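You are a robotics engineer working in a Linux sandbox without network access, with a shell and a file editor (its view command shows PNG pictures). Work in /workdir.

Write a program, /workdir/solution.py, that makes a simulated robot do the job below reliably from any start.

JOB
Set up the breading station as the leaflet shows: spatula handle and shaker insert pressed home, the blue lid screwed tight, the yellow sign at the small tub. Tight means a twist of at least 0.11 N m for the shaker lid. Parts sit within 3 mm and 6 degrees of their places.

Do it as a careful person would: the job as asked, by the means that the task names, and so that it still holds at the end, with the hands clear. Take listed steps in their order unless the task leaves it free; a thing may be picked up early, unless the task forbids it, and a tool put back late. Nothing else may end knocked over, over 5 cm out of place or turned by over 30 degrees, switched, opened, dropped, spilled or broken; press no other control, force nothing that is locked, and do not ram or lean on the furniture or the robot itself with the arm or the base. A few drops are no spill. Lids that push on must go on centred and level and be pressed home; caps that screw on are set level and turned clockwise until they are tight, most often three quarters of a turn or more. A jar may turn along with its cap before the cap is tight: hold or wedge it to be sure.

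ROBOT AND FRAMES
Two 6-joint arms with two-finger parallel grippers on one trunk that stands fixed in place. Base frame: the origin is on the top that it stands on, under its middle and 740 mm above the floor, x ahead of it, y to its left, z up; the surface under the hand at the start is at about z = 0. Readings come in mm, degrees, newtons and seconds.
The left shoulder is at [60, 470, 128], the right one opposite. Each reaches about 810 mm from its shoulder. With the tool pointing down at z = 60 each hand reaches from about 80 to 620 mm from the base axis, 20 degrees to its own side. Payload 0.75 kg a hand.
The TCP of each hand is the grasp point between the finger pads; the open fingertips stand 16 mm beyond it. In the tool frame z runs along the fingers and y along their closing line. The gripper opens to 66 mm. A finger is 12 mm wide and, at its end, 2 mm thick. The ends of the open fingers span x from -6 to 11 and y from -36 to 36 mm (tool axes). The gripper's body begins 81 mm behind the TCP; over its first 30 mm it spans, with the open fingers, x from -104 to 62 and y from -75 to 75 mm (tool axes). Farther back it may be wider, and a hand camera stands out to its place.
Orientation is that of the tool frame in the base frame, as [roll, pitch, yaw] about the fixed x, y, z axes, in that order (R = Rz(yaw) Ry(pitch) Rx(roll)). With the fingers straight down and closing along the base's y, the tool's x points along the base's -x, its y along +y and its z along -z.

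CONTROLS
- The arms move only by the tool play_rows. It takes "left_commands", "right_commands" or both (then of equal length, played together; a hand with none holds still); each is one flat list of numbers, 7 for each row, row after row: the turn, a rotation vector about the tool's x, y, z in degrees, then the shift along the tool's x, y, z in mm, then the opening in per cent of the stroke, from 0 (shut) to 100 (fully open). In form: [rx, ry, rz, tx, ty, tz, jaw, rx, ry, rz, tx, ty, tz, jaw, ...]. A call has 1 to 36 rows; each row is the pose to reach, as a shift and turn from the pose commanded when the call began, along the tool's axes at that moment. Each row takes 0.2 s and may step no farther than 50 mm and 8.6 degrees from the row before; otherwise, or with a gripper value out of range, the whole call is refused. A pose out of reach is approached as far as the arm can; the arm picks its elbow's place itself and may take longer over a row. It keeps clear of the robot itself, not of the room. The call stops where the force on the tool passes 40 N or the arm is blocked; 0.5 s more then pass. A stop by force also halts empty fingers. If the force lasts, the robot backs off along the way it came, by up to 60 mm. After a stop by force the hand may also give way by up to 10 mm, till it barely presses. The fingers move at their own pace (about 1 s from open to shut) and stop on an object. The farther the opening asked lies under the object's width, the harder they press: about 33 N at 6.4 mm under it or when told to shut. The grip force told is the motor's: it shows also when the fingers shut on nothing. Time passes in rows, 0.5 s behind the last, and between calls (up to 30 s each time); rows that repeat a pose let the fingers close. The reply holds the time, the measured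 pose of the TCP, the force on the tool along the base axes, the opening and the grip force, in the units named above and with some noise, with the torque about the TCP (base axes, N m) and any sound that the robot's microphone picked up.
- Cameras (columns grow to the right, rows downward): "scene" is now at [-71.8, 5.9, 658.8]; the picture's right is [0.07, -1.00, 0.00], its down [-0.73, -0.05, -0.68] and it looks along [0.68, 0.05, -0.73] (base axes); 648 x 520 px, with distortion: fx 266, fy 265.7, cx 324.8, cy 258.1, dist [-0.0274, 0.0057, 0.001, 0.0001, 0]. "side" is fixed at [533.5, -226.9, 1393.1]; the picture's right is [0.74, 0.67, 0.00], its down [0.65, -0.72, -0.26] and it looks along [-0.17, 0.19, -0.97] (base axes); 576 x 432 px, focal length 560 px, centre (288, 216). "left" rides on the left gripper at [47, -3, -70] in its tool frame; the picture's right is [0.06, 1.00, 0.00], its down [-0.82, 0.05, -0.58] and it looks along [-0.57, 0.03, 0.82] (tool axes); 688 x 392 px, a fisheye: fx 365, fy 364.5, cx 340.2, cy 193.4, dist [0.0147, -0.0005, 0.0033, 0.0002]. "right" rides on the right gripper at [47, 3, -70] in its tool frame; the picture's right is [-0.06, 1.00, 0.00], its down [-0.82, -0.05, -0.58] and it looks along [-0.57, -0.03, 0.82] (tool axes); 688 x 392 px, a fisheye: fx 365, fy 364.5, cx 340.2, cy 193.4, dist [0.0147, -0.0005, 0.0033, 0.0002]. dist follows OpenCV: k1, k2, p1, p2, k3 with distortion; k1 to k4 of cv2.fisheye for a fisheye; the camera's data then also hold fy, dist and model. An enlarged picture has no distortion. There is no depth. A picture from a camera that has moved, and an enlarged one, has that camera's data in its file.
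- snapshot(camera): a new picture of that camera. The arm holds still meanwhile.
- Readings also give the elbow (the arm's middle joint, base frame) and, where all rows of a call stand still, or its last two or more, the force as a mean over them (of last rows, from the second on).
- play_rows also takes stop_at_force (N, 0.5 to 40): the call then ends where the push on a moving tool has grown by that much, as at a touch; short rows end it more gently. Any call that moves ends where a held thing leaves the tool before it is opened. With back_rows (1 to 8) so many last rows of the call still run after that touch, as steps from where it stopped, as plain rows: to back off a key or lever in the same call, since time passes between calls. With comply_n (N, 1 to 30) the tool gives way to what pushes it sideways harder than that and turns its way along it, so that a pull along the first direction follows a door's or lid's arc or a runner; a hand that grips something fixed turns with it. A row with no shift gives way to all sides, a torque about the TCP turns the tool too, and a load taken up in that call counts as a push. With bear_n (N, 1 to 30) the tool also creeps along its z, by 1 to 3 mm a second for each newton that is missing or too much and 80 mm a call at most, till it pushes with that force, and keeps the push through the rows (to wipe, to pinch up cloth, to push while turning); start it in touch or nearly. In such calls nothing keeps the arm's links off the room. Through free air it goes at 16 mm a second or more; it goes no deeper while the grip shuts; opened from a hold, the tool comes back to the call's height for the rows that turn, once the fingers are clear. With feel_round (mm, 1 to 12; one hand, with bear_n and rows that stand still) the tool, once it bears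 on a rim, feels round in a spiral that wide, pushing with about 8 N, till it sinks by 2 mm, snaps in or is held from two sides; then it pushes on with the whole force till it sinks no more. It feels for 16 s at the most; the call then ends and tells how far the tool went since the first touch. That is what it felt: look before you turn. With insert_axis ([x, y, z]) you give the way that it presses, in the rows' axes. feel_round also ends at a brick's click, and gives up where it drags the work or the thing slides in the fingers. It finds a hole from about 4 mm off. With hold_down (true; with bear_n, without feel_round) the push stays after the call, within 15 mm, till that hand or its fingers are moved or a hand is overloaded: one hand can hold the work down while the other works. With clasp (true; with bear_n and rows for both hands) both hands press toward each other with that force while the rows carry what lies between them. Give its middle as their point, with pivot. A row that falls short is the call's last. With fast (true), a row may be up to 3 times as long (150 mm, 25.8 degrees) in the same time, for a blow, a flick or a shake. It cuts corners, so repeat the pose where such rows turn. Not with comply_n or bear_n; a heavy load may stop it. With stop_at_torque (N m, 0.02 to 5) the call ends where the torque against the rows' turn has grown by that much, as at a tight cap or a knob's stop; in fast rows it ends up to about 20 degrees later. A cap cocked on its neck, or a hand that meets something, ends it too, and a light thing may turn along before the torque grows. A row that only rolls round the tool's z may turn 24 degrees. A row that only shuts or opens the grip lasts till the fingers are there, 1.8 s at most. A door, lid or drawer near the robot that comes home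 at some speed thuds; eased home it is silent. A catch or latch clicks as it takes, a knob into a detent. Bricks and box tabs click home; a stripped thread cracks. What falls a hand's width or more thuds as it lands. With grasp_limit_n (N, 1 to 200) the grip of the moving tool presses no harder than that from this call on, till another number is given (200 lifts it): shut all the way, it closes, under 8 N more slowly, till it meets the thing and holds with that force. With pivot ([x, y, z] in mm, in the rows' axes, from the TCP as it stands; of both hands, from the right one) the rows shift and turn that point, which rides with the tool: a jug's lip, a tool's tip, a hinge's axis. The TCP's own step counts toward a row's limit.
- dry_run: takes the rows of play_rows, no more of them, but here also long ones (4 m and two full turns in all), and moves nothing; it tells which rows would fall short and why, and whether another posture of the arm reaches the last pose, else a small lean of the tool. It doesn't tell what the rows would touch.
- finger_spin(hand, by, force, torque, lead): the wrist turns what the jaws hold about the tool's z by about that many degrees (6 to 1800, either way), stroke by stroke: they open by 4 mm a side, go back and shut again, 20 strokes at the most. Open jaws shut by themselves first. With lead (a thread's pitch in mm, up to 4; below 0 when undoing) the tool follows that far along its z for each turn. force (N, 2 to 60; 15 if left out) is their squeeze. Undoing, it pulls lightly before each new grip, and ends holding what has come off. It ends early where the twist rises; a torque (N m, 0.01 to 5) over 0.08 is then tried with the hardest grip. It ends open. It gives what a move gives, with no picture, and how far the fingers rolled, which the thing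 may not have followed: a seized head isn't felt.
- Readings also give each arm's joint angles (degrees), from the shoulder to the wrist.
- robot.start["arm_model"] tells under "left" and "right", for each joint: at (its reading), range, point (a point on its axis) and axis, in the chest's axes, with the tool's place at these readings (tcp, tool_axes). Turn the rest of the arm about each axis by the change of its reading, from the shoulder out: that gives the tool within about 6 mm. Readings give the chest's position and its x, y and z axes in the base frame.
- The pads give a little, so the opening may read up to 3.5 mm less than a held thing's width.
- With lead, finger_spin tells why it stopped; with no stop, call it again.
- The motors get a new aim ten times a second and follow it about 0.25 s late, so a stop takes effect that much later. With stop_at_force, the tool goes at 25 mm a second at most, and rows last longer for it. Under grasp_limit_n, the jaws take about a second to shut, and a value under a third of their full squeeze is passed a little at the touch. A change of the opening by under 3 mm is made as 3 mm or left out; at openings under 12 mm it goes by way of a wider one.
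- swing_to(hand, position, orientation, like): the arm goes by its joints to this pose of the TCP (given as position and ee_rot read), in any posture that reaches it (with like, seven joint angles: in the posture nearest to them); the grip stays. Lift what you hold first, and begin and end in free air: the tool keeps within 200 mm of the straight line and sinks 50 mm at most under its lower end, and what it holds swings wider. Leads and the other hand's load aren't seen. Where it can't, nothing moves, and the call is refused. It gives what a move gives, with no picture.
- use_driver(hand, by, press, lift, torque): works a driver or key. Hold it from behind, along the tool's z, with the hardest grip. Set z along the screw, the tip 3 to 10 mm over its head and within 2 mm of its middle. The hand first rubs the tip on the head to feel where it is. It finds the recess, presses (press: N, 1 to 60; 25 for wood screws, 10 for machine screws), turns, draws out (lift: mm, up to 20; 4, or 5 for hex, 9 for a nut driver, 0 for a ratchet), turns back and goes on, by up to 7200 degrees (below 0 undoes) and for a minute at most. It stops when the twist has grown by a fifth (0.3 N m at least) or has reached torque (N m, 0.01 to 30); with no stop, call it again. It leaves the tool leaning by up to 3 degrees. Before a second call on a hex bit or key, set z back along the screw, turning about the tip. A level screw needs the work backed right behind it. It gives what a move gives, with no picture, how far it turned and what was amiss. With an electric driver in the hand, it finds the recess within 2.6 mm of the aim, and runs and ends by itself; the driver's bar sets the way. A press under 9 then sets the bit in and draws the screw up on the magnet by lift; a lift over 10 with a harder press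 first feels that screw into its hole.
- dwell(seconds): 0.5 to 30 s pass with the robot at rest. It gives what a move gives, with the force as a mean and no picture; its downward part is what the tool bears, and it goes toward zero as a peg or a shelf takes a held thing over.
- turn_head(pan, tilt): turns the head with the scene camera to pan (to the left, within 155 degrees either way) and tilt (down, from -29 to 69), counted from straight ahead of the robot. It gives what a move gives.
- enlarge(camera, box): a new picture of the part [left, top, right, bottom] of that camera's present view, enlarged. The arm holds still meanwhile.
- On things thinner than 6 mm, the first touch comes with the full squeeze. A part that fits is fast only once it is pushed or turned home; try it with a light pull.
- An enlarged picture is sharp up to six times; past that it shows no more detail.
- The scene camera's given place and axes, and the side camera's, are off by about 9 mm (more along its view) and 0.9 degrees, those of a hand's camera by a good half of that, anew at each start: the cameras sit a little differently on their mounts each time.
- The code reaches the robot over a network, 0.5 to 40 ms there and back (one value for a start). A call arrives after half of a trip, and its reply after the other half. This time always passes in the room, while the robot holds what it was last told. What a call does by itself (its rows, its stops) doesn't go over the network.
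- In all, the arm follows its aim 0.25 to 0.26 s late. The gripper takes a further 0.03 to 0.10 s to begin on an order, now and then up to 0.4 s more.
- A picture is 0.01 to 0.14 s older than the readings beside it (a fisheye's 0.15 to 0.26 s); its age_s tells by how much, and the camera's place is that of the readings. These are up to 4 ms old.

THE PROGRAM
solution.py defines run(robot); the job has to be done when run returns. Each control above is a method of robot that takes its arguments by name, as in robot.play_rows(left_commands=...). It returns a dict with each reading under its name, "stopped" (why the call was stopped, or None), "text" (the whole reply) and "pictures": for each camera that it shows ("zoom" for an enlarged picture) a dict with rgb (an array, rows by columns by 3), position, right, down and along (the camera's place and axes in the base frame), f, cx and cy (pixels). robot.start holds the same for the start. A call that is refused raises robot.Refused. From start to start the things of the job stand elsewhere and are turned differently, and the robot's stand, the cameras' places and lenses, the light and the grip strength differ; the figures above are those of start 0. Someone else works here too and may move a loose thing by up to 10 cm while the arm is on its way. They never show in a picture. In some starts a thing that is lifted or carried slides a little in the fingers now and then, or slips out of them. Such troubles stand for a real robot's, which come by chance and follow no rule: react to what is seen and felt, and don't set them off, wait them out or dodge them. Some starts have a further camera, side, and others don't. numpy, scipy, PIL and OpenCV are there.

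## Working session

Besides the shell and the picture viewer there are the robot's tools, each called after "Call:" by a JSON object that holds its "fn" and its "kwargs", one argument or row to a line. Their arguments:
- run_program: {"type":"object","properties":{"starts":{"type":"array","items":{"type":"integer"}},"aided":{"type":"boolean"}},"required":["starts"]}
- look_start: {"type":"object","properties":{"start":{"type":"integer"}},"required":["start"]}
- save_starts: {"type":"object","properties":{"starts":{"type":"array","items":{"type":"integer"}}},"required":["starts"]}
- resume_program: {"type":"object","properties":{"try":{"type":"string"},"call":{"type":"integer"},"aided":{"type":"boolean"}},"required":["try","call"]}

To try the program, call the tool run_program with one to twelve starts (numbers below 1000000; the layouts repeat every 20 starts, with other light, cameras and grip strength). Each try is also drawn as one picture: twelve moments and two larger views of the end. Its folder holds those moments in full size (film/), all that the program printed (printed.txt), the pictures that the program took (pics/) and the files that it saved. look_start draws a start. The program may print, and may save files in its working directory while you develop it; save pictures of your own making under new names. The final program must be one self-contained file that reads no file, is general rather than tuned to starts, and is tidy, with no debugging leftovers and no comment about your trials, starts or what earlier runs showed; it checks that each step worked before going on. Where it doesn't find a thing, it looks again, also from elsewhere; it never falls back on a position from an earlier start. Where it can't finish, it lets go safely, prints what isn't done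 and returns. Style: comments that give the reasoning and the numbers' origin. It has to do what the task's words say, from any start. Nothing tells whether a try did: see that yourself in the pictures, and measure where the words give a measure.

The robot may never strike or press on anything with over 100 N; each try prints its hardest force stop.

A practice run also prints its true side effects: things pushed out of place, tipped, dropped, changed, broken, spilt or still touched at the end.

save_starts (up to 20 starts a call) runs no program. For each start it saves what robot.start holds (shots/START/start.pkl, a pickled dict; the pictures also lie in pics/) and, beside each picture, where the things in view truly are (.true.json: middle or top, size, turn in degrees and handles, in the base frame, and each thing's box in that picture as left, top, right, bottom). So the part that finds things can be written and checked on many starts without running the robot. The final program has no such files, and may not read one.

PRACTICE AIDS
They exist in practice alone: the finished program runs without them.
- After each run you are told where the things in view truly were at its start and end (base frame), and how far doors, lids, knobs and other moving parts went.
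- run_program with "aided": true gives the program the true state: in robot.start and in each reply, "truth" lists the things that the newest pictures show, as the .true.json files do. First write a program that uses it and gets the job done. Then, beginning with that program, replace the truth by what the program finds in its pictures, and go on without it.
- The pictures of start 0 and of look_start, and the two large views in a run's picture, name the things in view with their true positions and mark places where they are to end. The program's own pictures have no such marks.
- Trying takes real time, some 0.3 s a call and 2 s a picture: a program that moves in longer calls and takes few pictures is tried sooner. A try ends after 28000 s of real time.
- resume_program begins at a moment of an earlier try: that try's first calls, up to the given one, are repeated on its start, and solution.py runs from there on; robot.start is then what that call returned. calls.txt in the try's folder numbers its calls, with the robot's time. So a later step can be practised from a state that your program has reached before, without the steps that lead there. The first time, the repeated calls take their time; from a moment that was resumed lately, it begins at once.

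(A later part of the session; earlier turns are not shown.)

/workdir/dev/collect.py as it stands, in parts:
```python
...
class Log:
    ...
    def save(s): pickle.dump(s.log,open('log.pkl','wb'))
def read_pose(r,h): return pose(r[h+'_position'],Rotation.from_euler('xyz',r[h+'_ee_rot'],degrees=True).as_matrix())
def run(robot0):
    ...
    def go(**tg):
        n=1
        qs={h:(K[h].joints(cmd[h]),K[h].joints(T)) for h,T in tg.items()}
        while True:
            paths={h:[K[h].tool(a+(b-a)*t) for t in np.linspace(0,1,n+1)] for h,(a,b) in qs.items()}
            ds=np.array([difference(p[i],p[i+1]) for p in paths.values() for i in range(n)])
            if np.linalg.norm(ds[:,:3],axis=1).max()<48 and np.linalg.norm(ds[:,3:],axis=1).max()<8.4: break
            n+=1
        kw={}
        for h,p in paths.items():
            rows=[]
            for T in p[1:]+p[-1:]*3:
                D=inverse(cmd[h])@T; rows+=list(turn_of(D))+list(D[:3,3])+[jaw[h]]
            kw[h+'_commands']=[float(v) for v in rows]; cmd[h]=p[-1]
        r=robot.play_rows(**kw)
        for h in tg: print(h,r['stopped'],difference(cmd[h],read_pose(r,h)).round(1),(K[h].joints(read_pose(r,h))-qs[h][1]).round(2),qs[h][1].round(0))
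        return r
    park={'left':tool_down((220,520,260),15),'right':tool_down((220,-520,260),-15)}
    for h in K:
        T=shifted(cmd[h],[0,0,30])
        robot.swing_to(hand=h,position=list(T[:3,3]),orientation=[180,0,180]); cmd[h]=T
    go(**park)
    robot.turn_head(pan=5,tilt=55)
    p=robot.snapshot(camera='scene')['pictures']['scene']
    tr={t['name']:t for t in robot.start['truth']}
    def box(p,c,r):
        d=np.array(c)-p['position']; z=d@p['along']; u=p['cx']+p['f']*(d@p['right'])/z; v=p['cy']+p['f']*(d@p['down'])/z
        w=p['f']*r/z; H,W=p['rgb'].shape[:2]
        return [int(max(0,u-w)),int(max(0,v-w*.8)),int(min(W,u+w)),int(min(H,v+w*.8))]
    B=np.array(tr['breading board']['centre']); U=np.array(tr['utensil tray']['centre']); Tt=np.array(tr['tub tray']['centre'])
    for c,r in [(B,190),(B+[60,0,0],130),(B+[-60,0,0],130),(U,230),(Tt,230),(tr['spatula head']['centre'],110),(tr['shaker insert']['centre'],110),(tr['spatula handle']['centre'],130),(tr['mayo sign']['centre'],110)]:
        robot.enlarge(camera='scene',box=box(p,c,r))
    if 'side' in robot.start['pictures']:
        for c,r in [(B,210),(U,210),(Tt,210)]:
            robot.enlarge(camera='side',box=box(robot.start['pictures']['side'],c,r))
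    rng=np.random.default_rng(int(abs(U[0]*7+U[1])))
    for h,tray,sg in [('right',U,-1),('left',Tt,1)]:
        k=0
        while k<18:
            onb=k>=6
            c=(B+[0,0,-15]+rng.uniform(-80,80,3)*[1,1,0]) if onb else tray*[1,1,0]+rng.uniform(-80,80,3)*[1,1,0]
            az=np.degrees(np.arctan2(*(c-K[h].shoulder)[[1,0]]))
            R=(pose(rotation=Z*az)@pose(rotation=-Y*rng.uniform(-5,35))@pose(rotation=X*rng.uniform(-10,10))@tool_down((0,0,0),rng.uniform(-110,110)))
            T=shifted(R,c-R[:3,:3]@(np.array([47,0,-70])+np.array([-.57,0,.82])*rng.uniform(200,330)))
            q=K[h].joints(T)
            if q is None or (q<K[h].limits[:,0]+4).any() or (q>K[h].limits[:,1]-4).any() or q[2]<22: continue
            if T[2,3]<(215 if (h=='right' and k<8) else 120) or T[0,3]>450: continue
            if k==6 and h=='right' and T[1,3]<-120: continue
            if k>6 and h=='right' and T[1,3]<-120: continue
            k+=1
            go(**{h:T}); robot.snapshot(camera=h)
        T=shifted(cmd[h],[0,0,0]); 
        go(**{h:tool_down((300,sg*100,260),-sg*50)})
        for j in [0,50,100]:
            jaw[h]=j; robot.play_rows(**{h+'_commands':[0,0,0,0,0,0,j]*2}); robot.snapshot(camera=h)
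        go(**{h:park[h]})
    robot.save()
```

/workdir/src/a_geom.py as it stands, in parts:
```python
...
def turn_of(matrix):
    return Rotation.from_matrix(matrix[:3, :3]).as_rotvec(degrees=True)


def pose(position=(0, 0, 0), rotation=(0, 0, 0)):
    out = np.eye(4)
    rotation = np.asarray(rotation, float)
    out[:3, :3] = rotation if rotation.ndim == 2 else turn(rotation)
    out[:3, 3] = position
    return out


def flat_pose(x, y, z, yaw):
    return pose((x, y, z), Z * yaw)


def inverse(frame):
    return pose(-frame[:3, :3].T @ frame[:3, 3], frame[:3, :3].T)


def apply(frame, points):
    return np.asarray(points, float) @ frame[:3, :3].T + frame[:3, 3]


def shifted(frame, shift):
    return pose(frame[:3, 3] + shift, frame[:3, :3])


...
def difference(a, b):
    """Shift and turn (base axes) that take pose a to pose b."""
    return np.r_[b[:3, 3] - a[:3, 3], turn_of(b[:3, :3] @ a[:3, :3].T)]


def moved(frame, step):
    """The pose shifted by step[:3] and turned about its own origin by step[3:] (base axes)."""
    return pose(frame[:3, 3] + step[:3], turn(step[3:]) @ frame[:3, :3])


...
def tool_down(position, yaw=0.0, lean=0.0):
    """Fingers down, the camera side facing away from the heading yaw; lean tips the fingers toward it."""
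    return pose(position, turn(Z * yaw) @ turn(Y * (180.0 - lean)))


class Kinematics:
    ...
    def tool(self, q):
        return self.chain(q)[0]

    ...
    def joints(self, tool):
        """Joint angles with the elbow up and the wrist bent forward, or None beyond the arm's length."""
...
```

```bash
cd /workdir; cat > dev/t2.py <<'E'
import pickle
std={'stopped','text','time','chest position','chest axes','head pan, tilt','pictures','truth','taken'}
for s in [17,9]:
    L=pickle.load(open(f'runs/005_start{s}/log.pkl','rb'))
    for i,(n,k,r) in enumerate(L):
        ex={a:b for a,b in r.items() if a not in std and not a.startswith(('left_','right_')) and 'allow' not in a and a!='arm_model'}
        if ex: print(s,i,n,ex,r.get('left_position'),r.get('left_joint angles'))
E
python3 dev/t2.py | cut -c1-420; python3 - <<'E'
from PIL import Image
import glob
fs=sorted(glob.glob('/workdir/runs/005_start0/pics/*_right.png'))
print(len(fs))
W=688;H=392
im=Image.new('RGB',(W*3,H*3))
for i,s in enumerate([fs[k] for k in [1,3,5,9,11,13,19,20,21]]):
    im.paste(Image.open(s),(W*(i%3),H*(i//3)))
im.save('/workdir/m0.png')
E
```

```text
17 6 enlarge {'3.67 times; it has an f, cx and cy of its own': ''} None None
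17 7 enlarge {'5.62 times; it has an f, cx and cy of its own': ''} None None
17 8 enlarge {'5.09 times; it has an f, cx and cy of its own': ''} None None
17 9 enlarge {'3.00 times; it has an f, cx and cy of its own': ''} None None
17 10 enlarge {'3.20 times; it has an f, cx and cy of its own': ''} None None
17 11 enlarge {'6.06 times; it has an f, cx and cy of its own': ''} None None
17 12 enlarge {'5.76 times; it has an f, cx and cy of its own': ''} None None
17 13 enlarge {'5.38 times; it has an f, cx and cy of its own': ''} None None
17 14 enlarge {'6.13 times; it has an f, cx and cy of its own': ''} None None
17 15 enlarge {'2.92 times; it has an f, cx and cy of its own': ''} None None
17 16 enlarge {'2.84 times; it has an f, cx and cy of its own': ''} None None
17 17 enlarge {'3.15 times; it has an f, cx and cy of its own': ''} None None
17 84 play_rows {'left hand out of reach, approached as far as the arm can': "row 3 (row 3: the arm would meet the robot's body; short by 31.0 mm and 6.0 degrees)"} [200.2, 50.4, 173.4] [76.6, 3.8, 0.0, 99.0, -13.4, 57.3, 119.5]
9 6 enlarge {'4.08 times; it has an f, cx and cy of its own': ''} None None
9 7 enlarge {'6.23 times; it has an f, cx and cy of its own': ''} None None
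9 8 enlarge {'5.72 times; it has an f, cx and cy of its own': ''} None None
9 9 enlarge {'3.21 times; it has an f, cx and cy of its own': ''} None None
9 10 enlarge {'3.42 times; it has an f, cx and cy of its own': ''} None None
9 11 enlarge {'6.48 times; it has an f, cx and cy of its own': ''} None None
9 12 enlarge {'6.16 times; it has an f, cx and cy of its own': ''} None None
9 13 enlarge {'5.65 times; it has an f, cx and cy of its own': ''} None None
9 14 enlarge {'6.62 times; it has an f, cx and cy of its own': ''} None None
9 15 enlarge {'3.93 times; it has an f, cx and cy of its own': ''} None None
9 16 enlarge {'4.11 times; it has an f, cx and cy of its own': ''} None None
9 17 enlarge {'3.79 times; it has an f, cx and cy of its own': ''} None None
9 80 play_rows {'left hand out of reach, approached as far as the arm can': "row 9 (row 9: the arm would meet the robot's body; short by 12.0 mm and 4.0 degrees)"} [226.1, -50.2, 163.6] [76.8, 34.7, 0.0, 52.2, -12.5, 85.8, 64.4]
9 84 play_rows {'left hand out of reach, approached as far as the arm can': 'row 4 (row 4: the arm is stretched; short by 8.0 mm and 7.0 degrees)'} [340.5, -33.5, 150.9] [62.5, 54.0, 0.0, 18.0, -4.9, 104.1, 31.9]
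9 86 play_rows {'left hand out of reach, approached as far as the arm can': 'row 1 (row 1: the arm is stretched; short by 6.0 mm and 3.0 degrees)'} [344.2, -36.6, 154.7] [62.5, 55.9, 0.0, 13.4, -5.2, 105.3, 36.5]
9 88 play_rows {'left hand out of reach, approached as far as the arm can': 'row 1 (row 1: the arm is stretched; short by 15.0 mm and 8.0 degrees)'} [343.9, -37.4, 154.6] [62.5, 55.6, 0.0, 14.0, -5.1, 104.9, 36.4]
9 90 play_rows {'left hand out of reach, approached as far as the arm can': 'row 1 (row 1: the arm is stretched; short by 16.0 mm and 7.0 degrees)'} [343.9, -37.9, 154.6] [62.5, 55.7, 0.0, 13.9, -5.0, 104.8, 36.4]
9 94 play_rows {'left hand out of reach, approached as far as the arm can': 'row 2 (row 2: the arm is stretched; short by 8.0 mm and 3.0 degrees)'} [336.2, -39.6, 100.8] [64.0, 59.7, 0.0, 16.7, -7.3, 104.0, 9.7]
9 96 play_rows {'left hand out of reach, approached as far as the arm can': 'row 1 (row 1: the arm is stretched; short by 9.0 mm and 6.0 degrees)'} [336.3, -40.1, 99.9] [64.0, 61.5, 0.0, 13.1, -7.3, 105.8, 8.3]
9 98 play_rows {'left hand out of reach, approached as far as the arm can': 'row 1 (row 1: the arm is stretched; short by 17.0 mm and 7.0 degrees)'} [336.6, -40.3, 100.8] [64.0, 61.1, 0.0, 13.7, -7.3, 105.4, 8.7]
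22
```

View /workdir/m0.png

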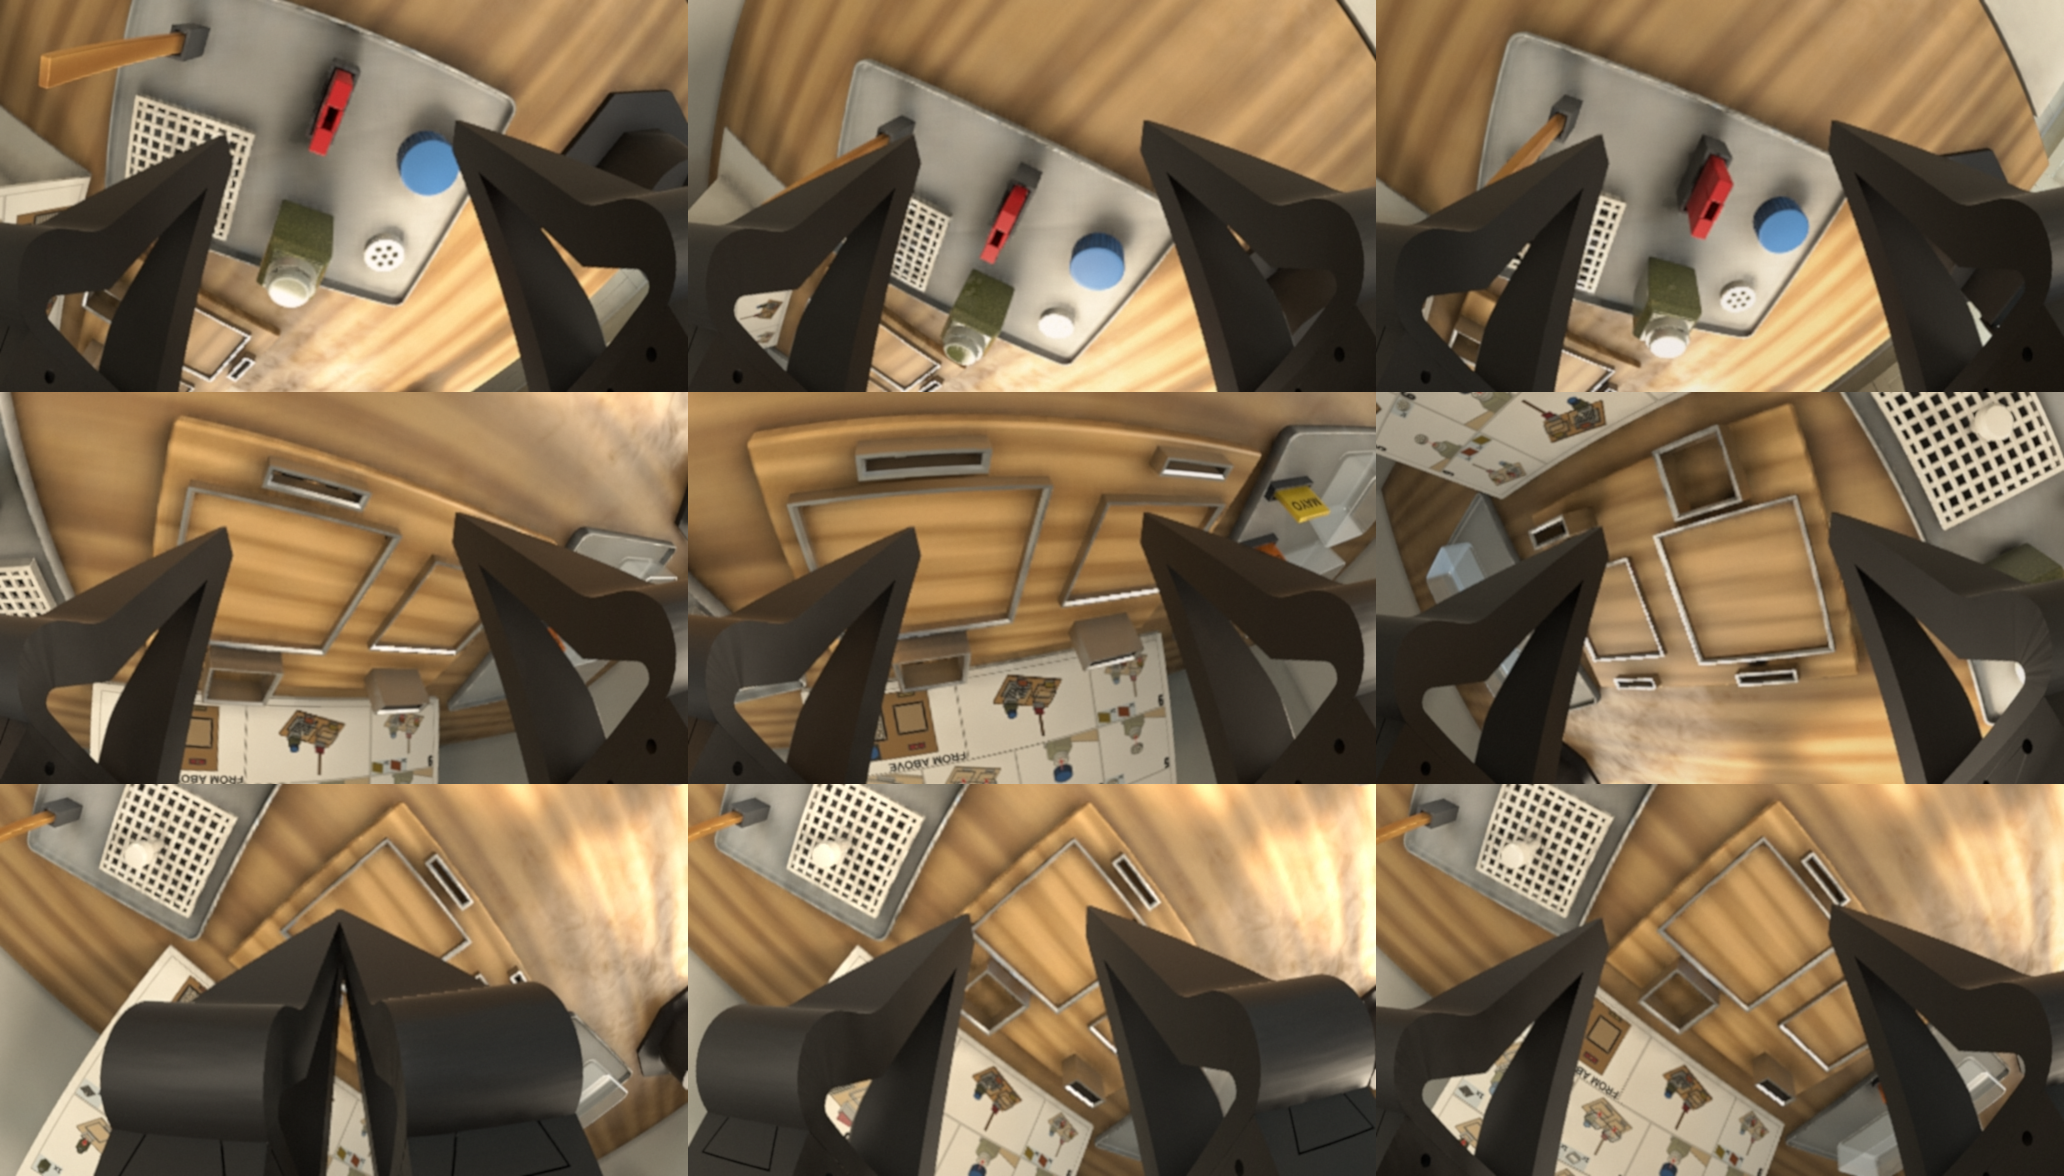

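```bash
cd /workdir; cat > dev/t3.py <<'E'
import json,numpy as np,cv2
exec(open('/workdir/src/a_geom.py').read())
from scipy.optimize import least_squares
def cam(n):
    p=json.load(open(f'runs/003_start9/pics/{n:03d}_zoom.json')); return p,pose(p['position'],np.c_[p['right'],p['down'],p['along']])
def proj(n,C,P):
    p,_=cam(n); q=apply(inverse(C),P); return q[:,:2]/q[:,2:]*p['f']+[p['cx'],p['cy']]
B=flat_pose(373,-33,0,-90); U=flat_pose(353,-345,0,-83); T=flat_pose(341,315,0,-75)
obs=[(6,apply(B,[[-155,115,10],[155,115,10],[155,-115,10],[-155,-115,10]]),[(88,97),(572,118),(599,433),(45,408)]),
     (8,[[246,-398,29],[228,-299,15],[310,-284,95]],[(458,282),(216,324),(226,52)]),
     (7,[[432,-290,62]],[(955-648,155)]),(9,[[264,216,46],[341,237,46]],[(1086-648,835-520),(1073-648,728-520)])]
C0=cam(6)[1]
f=lambda x:np.concatenate([(proj(n,moved(C0,x),np.array(P))-uv).ravel() for n,P,uv in obs]+[x*.05])
r=least_squares(f,np.zeros(6)); print(r.x.round(2),r.fun.round(1)); C=moved(C0,r.x)
def bp(n,F,z,uv,name):
    p,_=cam(n); d=np.c_[(np.array(uv)-[p['cx'],p['cy']])/p['f'],np.ones(len(uv))]@C[:3,:3].T
    P=C[:3,3]+d*((z-C[2,3])/d[:,2:]); print(name,z,apply(inverse(F),P)[:,:2].round(1).tolist())
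bp(6,B,54,[(144,74),(241,78),(238,104),(142,100)],'spat'); bp(6,B,10,[(145,147),(239,151)],'spat foot')
for z in (36,40): bp(6,B,z,[(404,85),(502,88),(503,159),(405,155)],'shak')
bp(6,B,10,[(402,180),(500,184)],'shak foot')
bp(6,B,18,[(104,186),(280,194),(274,345),(86,336)],'small'); bp(6,B,18,[(342,182),(561,191),(574,378),(338,367)],'large')
bp(6,B,26,[(122,368),(228,372),(228,390),(120,386)],'s1'); bp(6,B,26,[(405,381),(512,386),(513,404),(405,399)],'s2');bp(6,B,10,[(123,399),(228,403)],'s1 foot')
for n,F,c in [('sifter',U,(432,-290)),('head',U,(340,-409)),('shaker',U,(310,-284)),('handle',U,(462,-402)),('insert',U,(228,-299)),('lid',U,(246,-398)),('small',T,(242,334)),('large',T,(404,369)),('mayo',T,(264,216)),('crumbs',T,(341,237))]:
    print(n,apply(inverse(F),[*c,0]).round(1))
bp(8,U,39,[(381,69),(500,67),(521,97),(398,101)],'head stand'); bp(8,U,4,[(355,151),(478,146)],'foot')
bp(8,U,79,[(438,23),(547,20),(555,38),(445,43)],'head top'); bp(8,U,79,[(476,25),(509,24),(515,37),(482,39)],'socket')
bp(7,U,44,[(1192-648,124),(1259-648,123),(1270-648,150),(1202-648,152)],'handle stand');bp(7,U,4,[(1159-648,225),(1224-648,223)],'foot')
bp(7,U,12,[(735-648,130),(1018-648,118),(1101-648,347),(800-648,363)],'sifter')
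bp(9,T,18,[(1040-648,775-520),(1137-648,763-520),(1134-648,744-520)],'sign stand');bp(9,T,4,[(1044-648,787-520),(1137-648,773-520)],'foot')
E
python3 dev/t3.py; python3 - <<'E'
from PIL import Image
import glob
fs=sorted(glob.glob('/workdir/runs/005_start12/pics/*_zoom.png'))
W=648;H=520
im=Image.new('RGB',(W*3,H*2))
for i,s in enumerate([fs[k] for k in [1,2,4,5,6,8]]):
    im.paste(Image.open(s),(W*(i%3),H*(i//3)))
im.save('/workdir/m0.png')
E
```

```text
[-2.332e+01  5.160e+00  1.000e-02 -1.460e+00 -1.150e+00  9.000e-02] [-1.3 -0.8 -0.2  3.1  4.5  0.6 -1.8 -3.1 -1.1  1.   0.1  0.3 -1.7  0.3
  0.7 -2.6 -0.5  1.3  1.9  1.3 -1.2  0.3  0.  -0.1 -0.1  0. ]
spat 54 [[-114.7, 93.1], [-56.4, 93.9], [-57.2, 72.9], [-114.1, 72.1]]
spat foot 10 [[-114.5, 75.0], [-55.9, 75.7]]
shak 36 [[44.4, 112.9], [105.3, 114.7], [103.0, 56.9], [44.2, 56.0]]
shak 40 [[43.8, 109.0], [104.4, 110.7], [102.1, 53.3], [43.6, 52.5]]
shak foot 10 [[45.7, 59.1], [106.4, 59.9]]
small 18 [[-135.6, 35.5], [-29.3, 36.3], [-29.2, -73.0], [-135.1, -73.4]]
large 18 [[8.0, 48.1], [141.5, 49.9], [139.1, -84.8], [7.0, -85.5]]
s1 26 [[-112.0, -98.5], [-53.9, -97.5], [-53.3, -109.1], [-112.1, -110.1]]
s2 26 [[43.3, -97.5], [102.1, -97.2], [102.0, -108.7], [43.1, -109.1]]
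s1 foot 10 [[-111.5, -108.6], [-53.2, -107.7]]
sifter [-45.   85.1   0. ]
head [ 61.9 -20.7   0. ]
shaker [-65.8 -35.2   0. ]
handle [ 69.9 101.2   0. ]
insert [ -60.9 -118.5    0. ]
lid [  39.6 -112.7    0. ]
small [-44.  -90.7   0. ]
large [-35.9  74.8   0. ]
mayo [  75.7 -100.     0. ]
crumbs [ 75.3 -20.2   0. ]
head stand 39 [[37.5, -9.0], [92.0, -11.1], [95.3, -27.7], [39.2, -26.4]]
foot 4 [[35.6, -29.6], [94.0, -30.4]]
head top 79 [[40.6, -14.3], [88.3, -15.5], [88.0, -25.0], [39.8, -24.8]]
socket 79 [[56.6, -16.3], [71.0, -16.6], [71.0, -23.5], [56.4, -23.7]]
handle stand 44 [[60.8, 109.8], [86.8, 108.9], [86.3, 95.5], [60.0, 95.9]]
foot 4 [[61.7, 94.5], [87.9, 94.1]]
sifter 12 [[-98.6, 145.1], [16.6, 145.2], [14.9, 31.7], [-100.0, 31.1]]
sign stand 18 [[46.6, -28.7], [106.6, -31.2], [106.1, -15.9]]
foot 4 [[45.5, -27.6], [104.2, -28.2]]
```

View /workdir/m0.png

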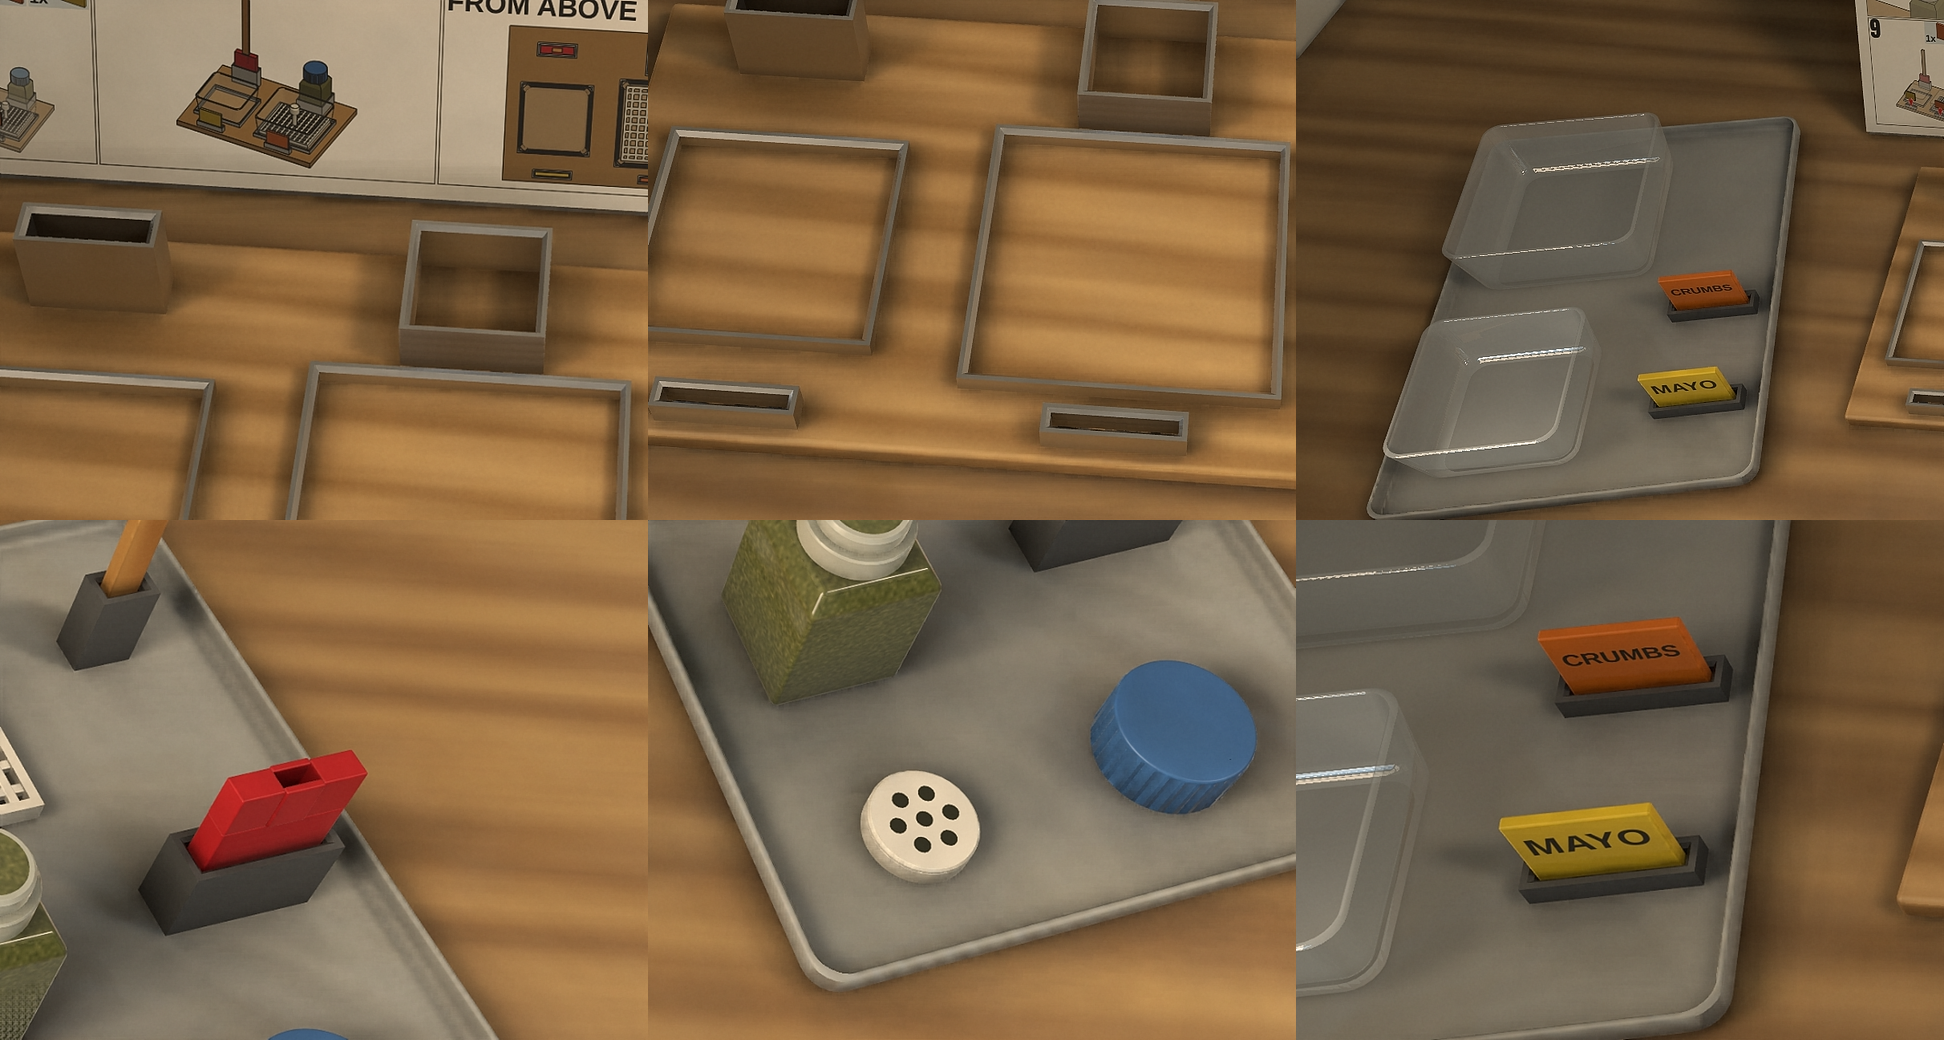

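```bash
cd /workdir; cat > dev/t4.py <<'E'
import re,numpy as np
np.set_printoptions(suppress=True,linewidth=160)
for s in [0,17,12,9]:
  for h in ['right','left']:
    E=[];Q=[]
    for l in open(f'runs/005_start{s}/printed.txt'):
        if l.startswith(h):
            a=[np.array(x.split(),float) for x in re.findall(r'\[([^\]]*)\]',l)]
            if np.abs(a[1]).max()>3: break
            E.append(a[1]);Q.append(a[2])
    E=np.array(E)[1:];Q=np.array(Q);D=np.diff(Q,axis=0);Q=np.radians(Q[1:])
    up=np.sin(Q[:,1]+np.radians(11.2)); fo=np.sin(Q[:,1]+Q[:,2]); ha=np.sin(Q[:,1]+Q[:,2]+Q[:,4])
    g=[0*up,up+0.55*fo+.15*ha,fo+.3*ha,0*up,ha,0*up]
    out=[]
    for j in range(6):
        ok=np.abs(D[:,j])>2.5; sg=np.sign(D[:,j])
        A=np.c_[np.ones(len(sg)),-sg]
        if j in(1,2): A=np.c_[np.ones(len(sg)),-sg,g[j],-sg*g[j]]
        if j==4: A=np.c_[A,g[j]]
        x=np.linalg.lstsq(A[ok],E[ok,j],rcond=None)[0]
        out.append(f"{x.round(2)}s{np.std(A[ok]@x-E[ok,j]):.2f}")
    print(s,h[0],len(E),*out)
E
python3 dev/t4.py
```

```text
0 r 6 [0.02 0.21]s0.21 [-0.33  0.95  1.38 -0.72]s0.07 [-9.34 -8.43  9.79  8.82]s0.09 [-0.04  0.11]s0.16 [0.04 0.04 0.58]s0.03 [0.09 0.33]s0.29
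0 l 20 [0.01 0.28]s0.22 [0.18 0.14 0.81 0.62]s0.14 [ 2.68  0.25 -1.97  0.33]s0.20 [-0.06  0.09]s0.09 [-0.08  0.12  0.68]s0.18 [0.08 0.27]s0.26
17 r 20 [0.01 0.29]s0.18 [-0.23  0.58  1.3   0.04]s0.25 [-4.59 -0.96  5.04  1.43]s0.40 [-0.08  0.13]s0.13 [ 0.03  0.05 -0.34]s0.31 [0.02 0.32]s0.22
17 l 11 [-0.07  0.41]s0.23 [-0.12  0.25  1.29  0.45]s0.19 [ 2.39  1.17 -1.77 -0.78]s0.14 [0.06 0.15]s0.20 [ 0.02  0.11 -0.09]s0.21 [-0.08  0.45]s0.30
12 r 20 [-0.06  0.17]s0.16 [0.15 0.04 0.97 0.56]s0.19 [-1.77 -2.57  2.15  2.95]s0.33 [-0.02  0.14]s0.09 [0.14 0.04 0.06]s0.27 [-0.05  0.26]s0.17
12 l 20 [-0.06  0.27]s0.14 [0.23 0.09 0.6  0.52]s0.22 [ 1.14 -2.71 -0.27  3.14]s0.37 [0.06 0.17]s0.10 [-0.15  0.08  0.55]s0.24 [-0.09  0.33]s0.17
9 r 20 [-0.04  0.13]s0.10 [0.13 0.27 0.86 0.32]s0.12 [ 1.56  2.03 -0.97 -1.54]s0.17 [-0.01  0.12]s0.15 [-0.07  0.03  0.89]s0.16 [-0.07  0.29]s0.23
9 l 9 [-0.06  0.29]s0.12 [0.19 0.14 0.85 0.47]s0.09 [ 1.66  0.75 -1.13 -0.33]s0.09 [-0.06  0.28]s0.09 [-0.02  0.18  0.57]s0.11 [0.12 0.46]s0.16
```

```bash
cd /workdir; python3 - <<'E'
s=open('dev/collect.py').read()
head=s[:s.index("    park={")]
head=head.replace("for h in tg: print(","for h in tg:\n            for kk in r:\n                if 'reach' in kk: print('SHORT',r[kk]); cmd[h]=read_pose(r,h)\n        for h in []: print(")
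open('dev/collect2.py','w').write(head+'''
    park={'left':tool_down((220,520,260),15),'right':tool_down((220,-520,260),-15)}
    for h in K:
        T=shifted(cmd[h],[0,0,30])
        r=robot.swing_to(hand=h,position=list(T[:3,3]),orientation=[180,0,180]); cmd[h]=T; print('swing',r['time'])
    go(**park)
    robot.turn_head(pan=5,tilt=55)
    tr={t['name']:t for t in robot.snapshot(camera='scene')['truth']}
    F={n:flat_pose(*t['centre'],t['yaw']) for n,t in tr.items()}
    pts=np.array([[x,y,z] for x in(-6,11) for y in(-36,36) for z in (16,-10)]+[[x,y,z] for x in(-20,25) for y in(-55,55) for z in (-40,-65)]+[[x,y,z] for x in np.linspace(-104,62,5) for y in np.linspace(-75,75,5) for z in(-81,-111)])
    def clear(T):
        P=apply(T,pts); m=P[:,2].min()
        for n,t in tr.items():
            if 'leaflet' in n:
                L=apply(inverse(F[n]),P); m=min(m,np.maximum(-(L[:,1]+97)+0.35*P[:,2],np.abs(L[:,0])-210).min()); continue
            L=np.abs(apply(inverse(F[n]),P))-np.array(t['size'])/2
            m=min(m,np.linalg.norm(np.maximum(L,0),axis=1).min())
        return m
    def view(h,c,dist,yaw,lean):
        best=None
        for dd in (0,25,50,90):
          for dy in (0,15,-15,30,-30,50,-50):
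            for dl in (0,10,-10,20):
                R=tool_down((0,0,0),yaw+dy,lean+dl)
                T=shifted(R,np.array(c)-R[:3,:3]@(np.array([47,0,-70])+np.array([-.40,0,.916])*(dist+dd)))
                q=K[h].joints(T)
                if q is None or (q<K[h].limits[:,0]+4).any() or (q>K[h].limits[:,1]-4).any() or q[2]<22 or q[4]<15: continue
                W=apply(T,[0,0,-170])
                if np.hypot(*W[:2])<230 or np.hypot(*T[:2,3])<200: continue
                if clear(T)>32: best=T;break
            if best is not None: break
          if best is not None: break
        if best is None: print('no view',h,c); return
        up=lambda T:shifted(T,[0,0,max(0,215-T[2,3]) if h=='right' and T[1,3]<-60 else max(0,110-T[2,3])])
        for T in (up(cmd[h]),up(best)):
            if K[h].joints(T) is not None and K[h].joints(T)[4]<120: go(**{h:T})
        go(**{h:best}); robot.snapshot(camera=h); robot.enlarge(camera=h,box=[205,30,475,200])
    B=F['breading board']; b=lambda x,y,z:apply(B,[x,y,z-27])
    o=lambda n,z:np.r_[F[n][:2,3],z]
    for c,d,y,l in [(o('shaker lid',20),150,30,10),(o('shaker lid',20),170,110,25),(o('shaker insert',10),150,20,20),(o('shaker insert',10),140,80,0),(o('herb shaker',70),170,20,35),(o('herb shaker',70),170,100,10),(o('herb shaker',85),140,60,-10),
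                    (o('spatula head',60),170,10,25),(o('spatula head',70),150,100,0),(o('spatula head',75),140,50,-10),(o('spatula handle',30),190,50,20),(o('spatula handle',160),150,30,10),(o('crumb sifter',30),210,70,20),(o('crumb sifter',30),210,120,0),
                    (b(75,83,30),170,60,20),(b(73,-103,20),150,90,0),(b(73,-18,15),260,70,0)]:
        view('right',c,d,y,l)
    go(right=shifted(cmd['right'],[0,0,60])); go(right=tool_down((270,-250,250),0)); go(right=park['right'])
    for c,d,y,l in [(o('small breading tub',25),230,0,0),(o('small breading tub',25),230,-80,15),(o('large breading tub',25),260,-10,25),(o('large breading tub',25),260,-70,0),(o('mayo sign',25),150,-20,10),(o('crumbs sign',25),150,-80,10),
                    (b(-85,83,40),160,-20,15),(b(-85,83,45),150,-90,0),(b(-83,-103,20),150,-30,0),(b(-83,-103,20),150,-90,10),(b(-83,-18,15),230,-60,10)]:
        view('left',c,d,y,l)
    go(left=shifted(cmd['left'],[0,0,80]))
    # fine motion test
    h='left'; go(left=tool_down(b(-60,20,150),-40))
    rng=np.random.default_rng(1)
    base=K[h].joints(cmd[h]); robot.snapshot(camera=h)
    d=np.array([.45,.8,.65,.25,.25,.5])
    for k in range(14):
        q=base+rng.uniform(-1,1,6)*.5
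        amps=[[1.6,-1.6,1.2,-1.2,.8,-.8,0],[1,1,-1,-1,0],[1.8,1.8,-1.4,-1.4,1,1,-.7,-.7,0]][k%3]
        rows=[]
        for a in amps:
            D=inverse(cmd[h])@K[h].tool(q+a*d); rows+=list(turn_of(D))+list(D[:3,3])+[100]
        cmd[h]=K[h].tool(q); r=robot.play_rows(left_commands=[float(v) for v in rows])
        print('fine',k%3,r['time'],(K[h].joints(read_pose(r,h))-q).round(2),difference(cmd[h],read_pose(r,h)).round(1),r['left_force'])
        robot.snapshot(camera=h)
    # the hands look at each other
    go(left=tool_down((330,250,260),-60))
    for yaw,lean,jl in [(0,0,100),(-90,0,100),(-180,0,30),(-45,0,0),(-135,0,60)]:
        jaw['left']=jl
        go(left=tool_down((330,110,230),yaw,lean),right=tool_down((310,-110,170),90,62))
        robot.play_rows(left_commands=[0,0,0,0,0,0,jl])
        robot.snapshot(camera='right'); robot.snapshot(camera='left')
        robot.enlarge(camera='scene',box=[200,20,400,180])
    robot.save()
''')
E
cat src/a_geom.py dev/collect2.py > solution.py
```

```text
(no output)
```

Call:
{"fn": "run_program", "kwargs": {
  "starts": [2,13],
  "aided": true
}}

```text
start 2: the program ran to its end; ended at 231 s after 205 calls; force stops 0; side effects: none; picture: runs/006_start2/film.png
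truly, at the start (base frame, mm): breading board middle [373.0, 67.0, 27.0], turned -90.0 degrees; small breading tub middle [271.0, 441.0, 26.0], turned -79.0 degrees; mayo sign middle [284.0, 321.0, 25.0], turned -79.0 degrees; large breading tub middle [435.0, 463.0, 29.0], turned -79.0 degrees; crumbs sign middle [362.0, 336.0, 25.0], turned -79.0 degrees; crumb sifter middle [443.0, -199.0, 33.0], turned -81.0 degrees; spatula head middle [357.0, -322.0, 42.0], turned -81.0 degrees; herb shaker middle [321.0, -199.0, 50.0], turned -81.0 degrees; spatula handle middle [479.0, -310.0, 89.0], turned -81.0 degrees; shaker insert middle [240.0, -217.0, 10.0], turned -81.0 degrees; shaker lid middle [262.0, -315.0, 17.0], turned -81.0 degrees; utensil tray middle [366.0, -257.0, 22.0], turned -81.0 degrees; breading station leaflet middle [623.0, 67.0, 133.0], turned -90.0 degrees; tub tray middle [368.0, 414.0, 7.0], turned -79.0 degrees
truly, at the end (base frame, mm): breading board middle [373.0, 67.0, 27.0], turned -90.0 degrees; small breading tub middle [271.0, 441.0, 26.0], turned -79.0 degrees; mayo sign middle [284.0, 321.0, 25.0], turned -79.0 degrees; large breading tub middle [435.0, 463.0, 29.0], turned -79.0 degrees; crumbs sign middle [362.0, 336.0, 25.0], turned -79.0 degrees; crumb sifter middle [443.0, -199.0, 33.0], turned -81.0 degrees; spatula head middle [357.0, -322.0, 42.0], turned -81.0 degrees; herb shaker middle [321.0, -199.0, 50.0], turned -81.0 degrees; spatula handle middle [479.0, -310.0, 89.0], turned -81.0 degrees; shaker insert middle [240.0, -217.0, 10.0], turned -81.0 degrees; shaker lid middle [262.0, -315.0, 17.0], turned -81.0 degrees; utensil tray middle [366.0, -257.0, 22.0], turned -81.0 degrees; breading station leaflet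 middle [623.0, 67.0, 133.0], turned -90.0 degrees; tub tray middle [368.0, 414.0, 7.0], turned -79.0 degrees
swing 0.9
swing 1.7
fine 0 177.9 [ 0.06  0.88  0.82 -0.1  -0.16 -0.08] [ -1.6   1.9 -11.6   1.    1.1   0.2] [0.8, 0.2, -1.2]
fine 1 179.5 [-0.05  1.2   0.2  -0.23  0.32 -0.01] [ -2.    0.2 -11.    1.1   1.4  -0. ] [-0.7, -0.5, -0.5]
fine 2 181.8 [ 0.1   0.94  0.74 -0.08 -0.22 -0.06] [ -1.    1.9 -11.7   1.    1.1   0.2] [0.2, -0.7, -0.8]
fine 0 183.8 [-0.04  1.21  0.5  -0.05 -0.02 -0.19] [ -1.5   0.8 -12.6   1.2   1.2   0.2] [1.2, -0.3, -1.4]
fine 1 185.4 [-0.16  1.15  0.12 -0.02  0.29 -0.15] [ -1.9  -0.2 -10.2   1.1   1.1  -0. ] [-0.9, 0.2, -0.1]
fine 2 187.7 [ 0.09  1.1   0.63 -0.13  0.14  0.18] [ -1.7   2.1 -12.4   1.2   1.4  -0.1] [-2.9, 4.3, -3.1]
fine 0 189.7 [ 0.12  1.04  0.51 -0.01 -0.21 -0.15] [ -0.    1.4 -11.3   1.    0.9   0.3] [3.1, -4.5, 0.1]
fine 1 191.3 [-0.13  1.27  0.38  0.02 -0.05 -0.29] [ -1.5  -0.  -12.5   1.2   1.1   0.2] [2.1, -2.3, 0.0]
fine 2 193.7 [ 0.09  0.81  0.47 -0.23  0.04 -0.07] [-1.3  1.3 -9.2  0.8  1.1  0.2] [-1.7, 0.9, -0.9]
fine 0 195.7 [ 0.06  1.3   0.61 -0.08 -0.09 -0.04] [ -1.1   1.4 -13.9   1.3   1.3   0.1] [3.6, -4.0, -0.8]
fine 1 197.2 [-0.17  0.96  0.46 -0.07  0.02 -0.09] [ -2.2  -0.  -10.3   1.    1.   -0.1] [2.1, -2.6, 1.1]
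fine 2 199.6 [-0.03  0.98  0.88 -0.06 -0.   -0.14] [ -2.7   2.1 -12.7   1.3   1.3   0.1] [-0.2, 1.1, -1.3]
fine 0 201.6 [-0.01  1.05  0.52 -0.1  -0.   -0.09] [ -1.6   1.  -11.4   1.    1.2   0.1] [-2.4, 2.3, -1.2]
fine 1 203.2 [-0.13  1.22  0.13 -0.2   0.1  -0.18] [ -1.7  -0.8 -10.8   0.9   1.2   0.1] [3.6, -3.5, 0.5]

start 13: the program ran to its end; ended at 229 s after 205 calls; force stops 0; side effects: none; picture: runs/006_start13/film.png
truly, at the start (base frame, mm): breading board middle [373.0, 17.0, 27.0], turned -90.0 degrees; small breading tub middle [249.0, 368.0, 26.0], turned -77.0 degrees; mayo sign middle [265.0, 249.0, 25.0], turned -77.0 degrees; large breading tub middle [412.0, 394.0, 29.0], turned -77.0 degrees; crumbs sign middle [343.0, 266.0, 25.0], turned -77.0 degrees; crumb sifter middle [446.0, -232.0, 33.0], turned -78.0 degrees; spatula head middle [365.0, -358.0, 42.0], turned -78.0 degrees; herb shaker middle [324.0, -237.0, 50.0], turned -78.0 degrees; spatula handle middle [487.0, -340.0, 89.0], turned -78.0 degrees; shaker insert middle [244.0, -259.0, 10.0], turned -78.0 degrees; shaker lid middle [271.0, -356.0, 17.0], turned -78.0 degrees; utensil tray middle [372.0, -293.0, 22.0], turned -78.0 degrees; breading station leaflet middle [623.0, 17.0, 133.0], turned -90.0 degrees; tub tray middle [347.0, 344.0, 7.0], turned -77.0 degrees
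truly, at the end (base frame, mm): breading board middle [373.0, 17.0, 27.0], turned -90.0 degrees; small breading tub middle [249.0, 368.0, 26.0], turned -77.0 degrees; mayo sign middle [265.0, 249.0, 25.0], turned -77.0 degrees; large breading tub middle [412.0, 394.0, 29.0], turned -77.0 degrees; crumbs sign middle [343.0, 266.0, 25.0], turned -77.0 degrees; crumb sifter middle [446.0, -232.0, 33.0], turned -78.0 degrees; spatula head middle [365.0, -358.0, 42.0], turned -78.0 degrees; herb shaker middle [324.0, -237.0, 50.0], turned -78.0 degrees; spatula handle middle [487.0, -340.0, 89.0], turned -78.0 degrees; shaker insert middle [244.0, -259.0, 10.0], turned -78.0 degrees; shaker lid middle [271.0, -356.0, 17.0], turned -78.0 degrees; utensil tray middle [372.0, -293.0, 22.0], turned -78.0 degrees; tub tray middle [347.0, 344.0, 7.0], turned -77.0 degrees; breading station leaflet middle [623.0, 17.0, 133.0], turned -90.0 degrees
swing 0.9
swing 1.8
fine 0 176.8 [-0.18  1.1   0.74 -0.05  0.05  0.02] [ -3.    0.8 -13.7   1.4   1.3  -0.2] [-5.8, 6.2, -3.0]
fine 1 178.3 [-0.05  1.18  0.38 -0.    0.38 -0.17] [ -1.9   1.4 -12.5   1.5   1.3   0.1] [-3.1, 2.7, -2.6]
fine 2 180.7 [-0.07  0.92  0.53  0.01 -0.38 -0.04] [ -0.6  -0.1 -11.1   0.8   0.7  -0. ] [6.2, -7.1, 2.7]
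fine 0 182.7 [-0.1   1.22  1.2  -0.11 -0.44 -0.17] [ -2.5   1.  -17.1   1.4   1.3   0.1] [3.9, -6.0, -0.6]
fine 1 184.2 [-0.19  1.11  0.02 -0.02 -0.19 -0.2 ] [ -0.8  -1.8 -10.2   0.7   0.6   0. ] [4.7, -7.0, 2.2]
fine 2 186.5 [-0.01  0.7   1.55 -0.12 -0.55 -0.01] [ -2.5   2.1 -14.3   1.2   1.2  -0. ] [-2.9, 4.5, -2.3]
fine 0 188.5 [ 0.04  0.86  0.69 -0.15  0.05  0.02] [ -1.6   1.7 -11.3   1.1   1.1   0. ] [-2.2, 2.2, -0.2]
fine 1 190.1 [-0.22  1.32  0.36  0.   -0.06 -0.08] [ -1.9  -0.7 -13.7   1.2   1.   -0.1] [5.8, -7.4, 0.9]
fine 2 192.5 [-0.18  1.    0.91 -0.03 -0.64 -0.23] [ -1.8  -0.5 -13.8   1.    0.8   0. ] [6.1, -8.5, 1.9]
fine 0 194.5 [-0.12  1.75  0.08 -0.14  0.02 -0.29] [ -1.1  -1.1 -16.1   1.3   1.3   0.2] [8.0, -10.2, 1.9]
fine 1 196.0 [-0.27  1.69 -0.29 -0.1   0.25 -0.07] [ -1.7  -2.3 -13.7   1.2   1.1  -0.2] [8.7, -10.7, 2.2]
fine 2 198.4 [-0.11  1.5  -0.39 -0.15  0.47 -0.07] [ -1.1  -1.  -11.5   1.1   1.1  -0. ] [2.8, -4.9, 1.5]
fine 0 200.3 [-0.01  1.58  0.51 -0.01  0.08 -0.04] [ -1.2   1.2 -16.7   1.6   1.4   0. ] [-0.3, 0.4, -1.8]
fine 1 201.9 [-0.07  1.2   0.69 -0.3  -0.17 -0.16] [ -2.4   0.1 -14.3   1.1   1.4   0.1] [2.5, -4.1, -0.4]
```

```bash
cd /workdir; cat > dev/mos.py <<'E'
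import sys
from PIL import Image, ImageDraw
def mosaic(fs,cols=3,out='/workdir/m0.png',scale=1.0,labels=None):
    ims=[Image.open(f).convert('RGB') if isinstance(f,str) else Image.fromarray(f) for f in fs]
    W=int(max(i.width for i in ims)*scale);H=int(max(i.height for i in ims)*scale)
    im=Image.new('RGB',(W*cols,H*((len(ims)+cols-1)//cols)))
    for k,i in enumerate(ims):
        i=i.resize((int(i.width*scale),int(i.height*scale)),Image.LANCZOS)
        ImageDraw.Draw(i).text((3,3),labels[k] if labels else (fs[k].split('/')[-1] if isinstance(fs[k],str) else str(k)),fill=(255,255,0))
        im.paste(i,(W*(k%cols),H*(k//cols)))
    im.save(out)
if __name__=='__main__': mosaic(sys.argv[3:],int(sys.argv[1]),scale=float(sys.argv[2]))
E
python3 - <<'E'
import glob,sys
sys.path.insert(0,'/workdir/dev')
from mos import *
fs=sorted(glob.glob('/workdir/runs/006_start2/pics/*_zoom.png'))
print(len(fs))
mosaic([fs[k] for k in [1,2,4,6,7,8,9,10,12,14,15,16]],3,'/workdir/m0.png',0.9)
mosaic([fs[k] for k in [17,18,19,21,23,24]],3,'/workdir/m1.png',0.9)
E
```

```text
33
```

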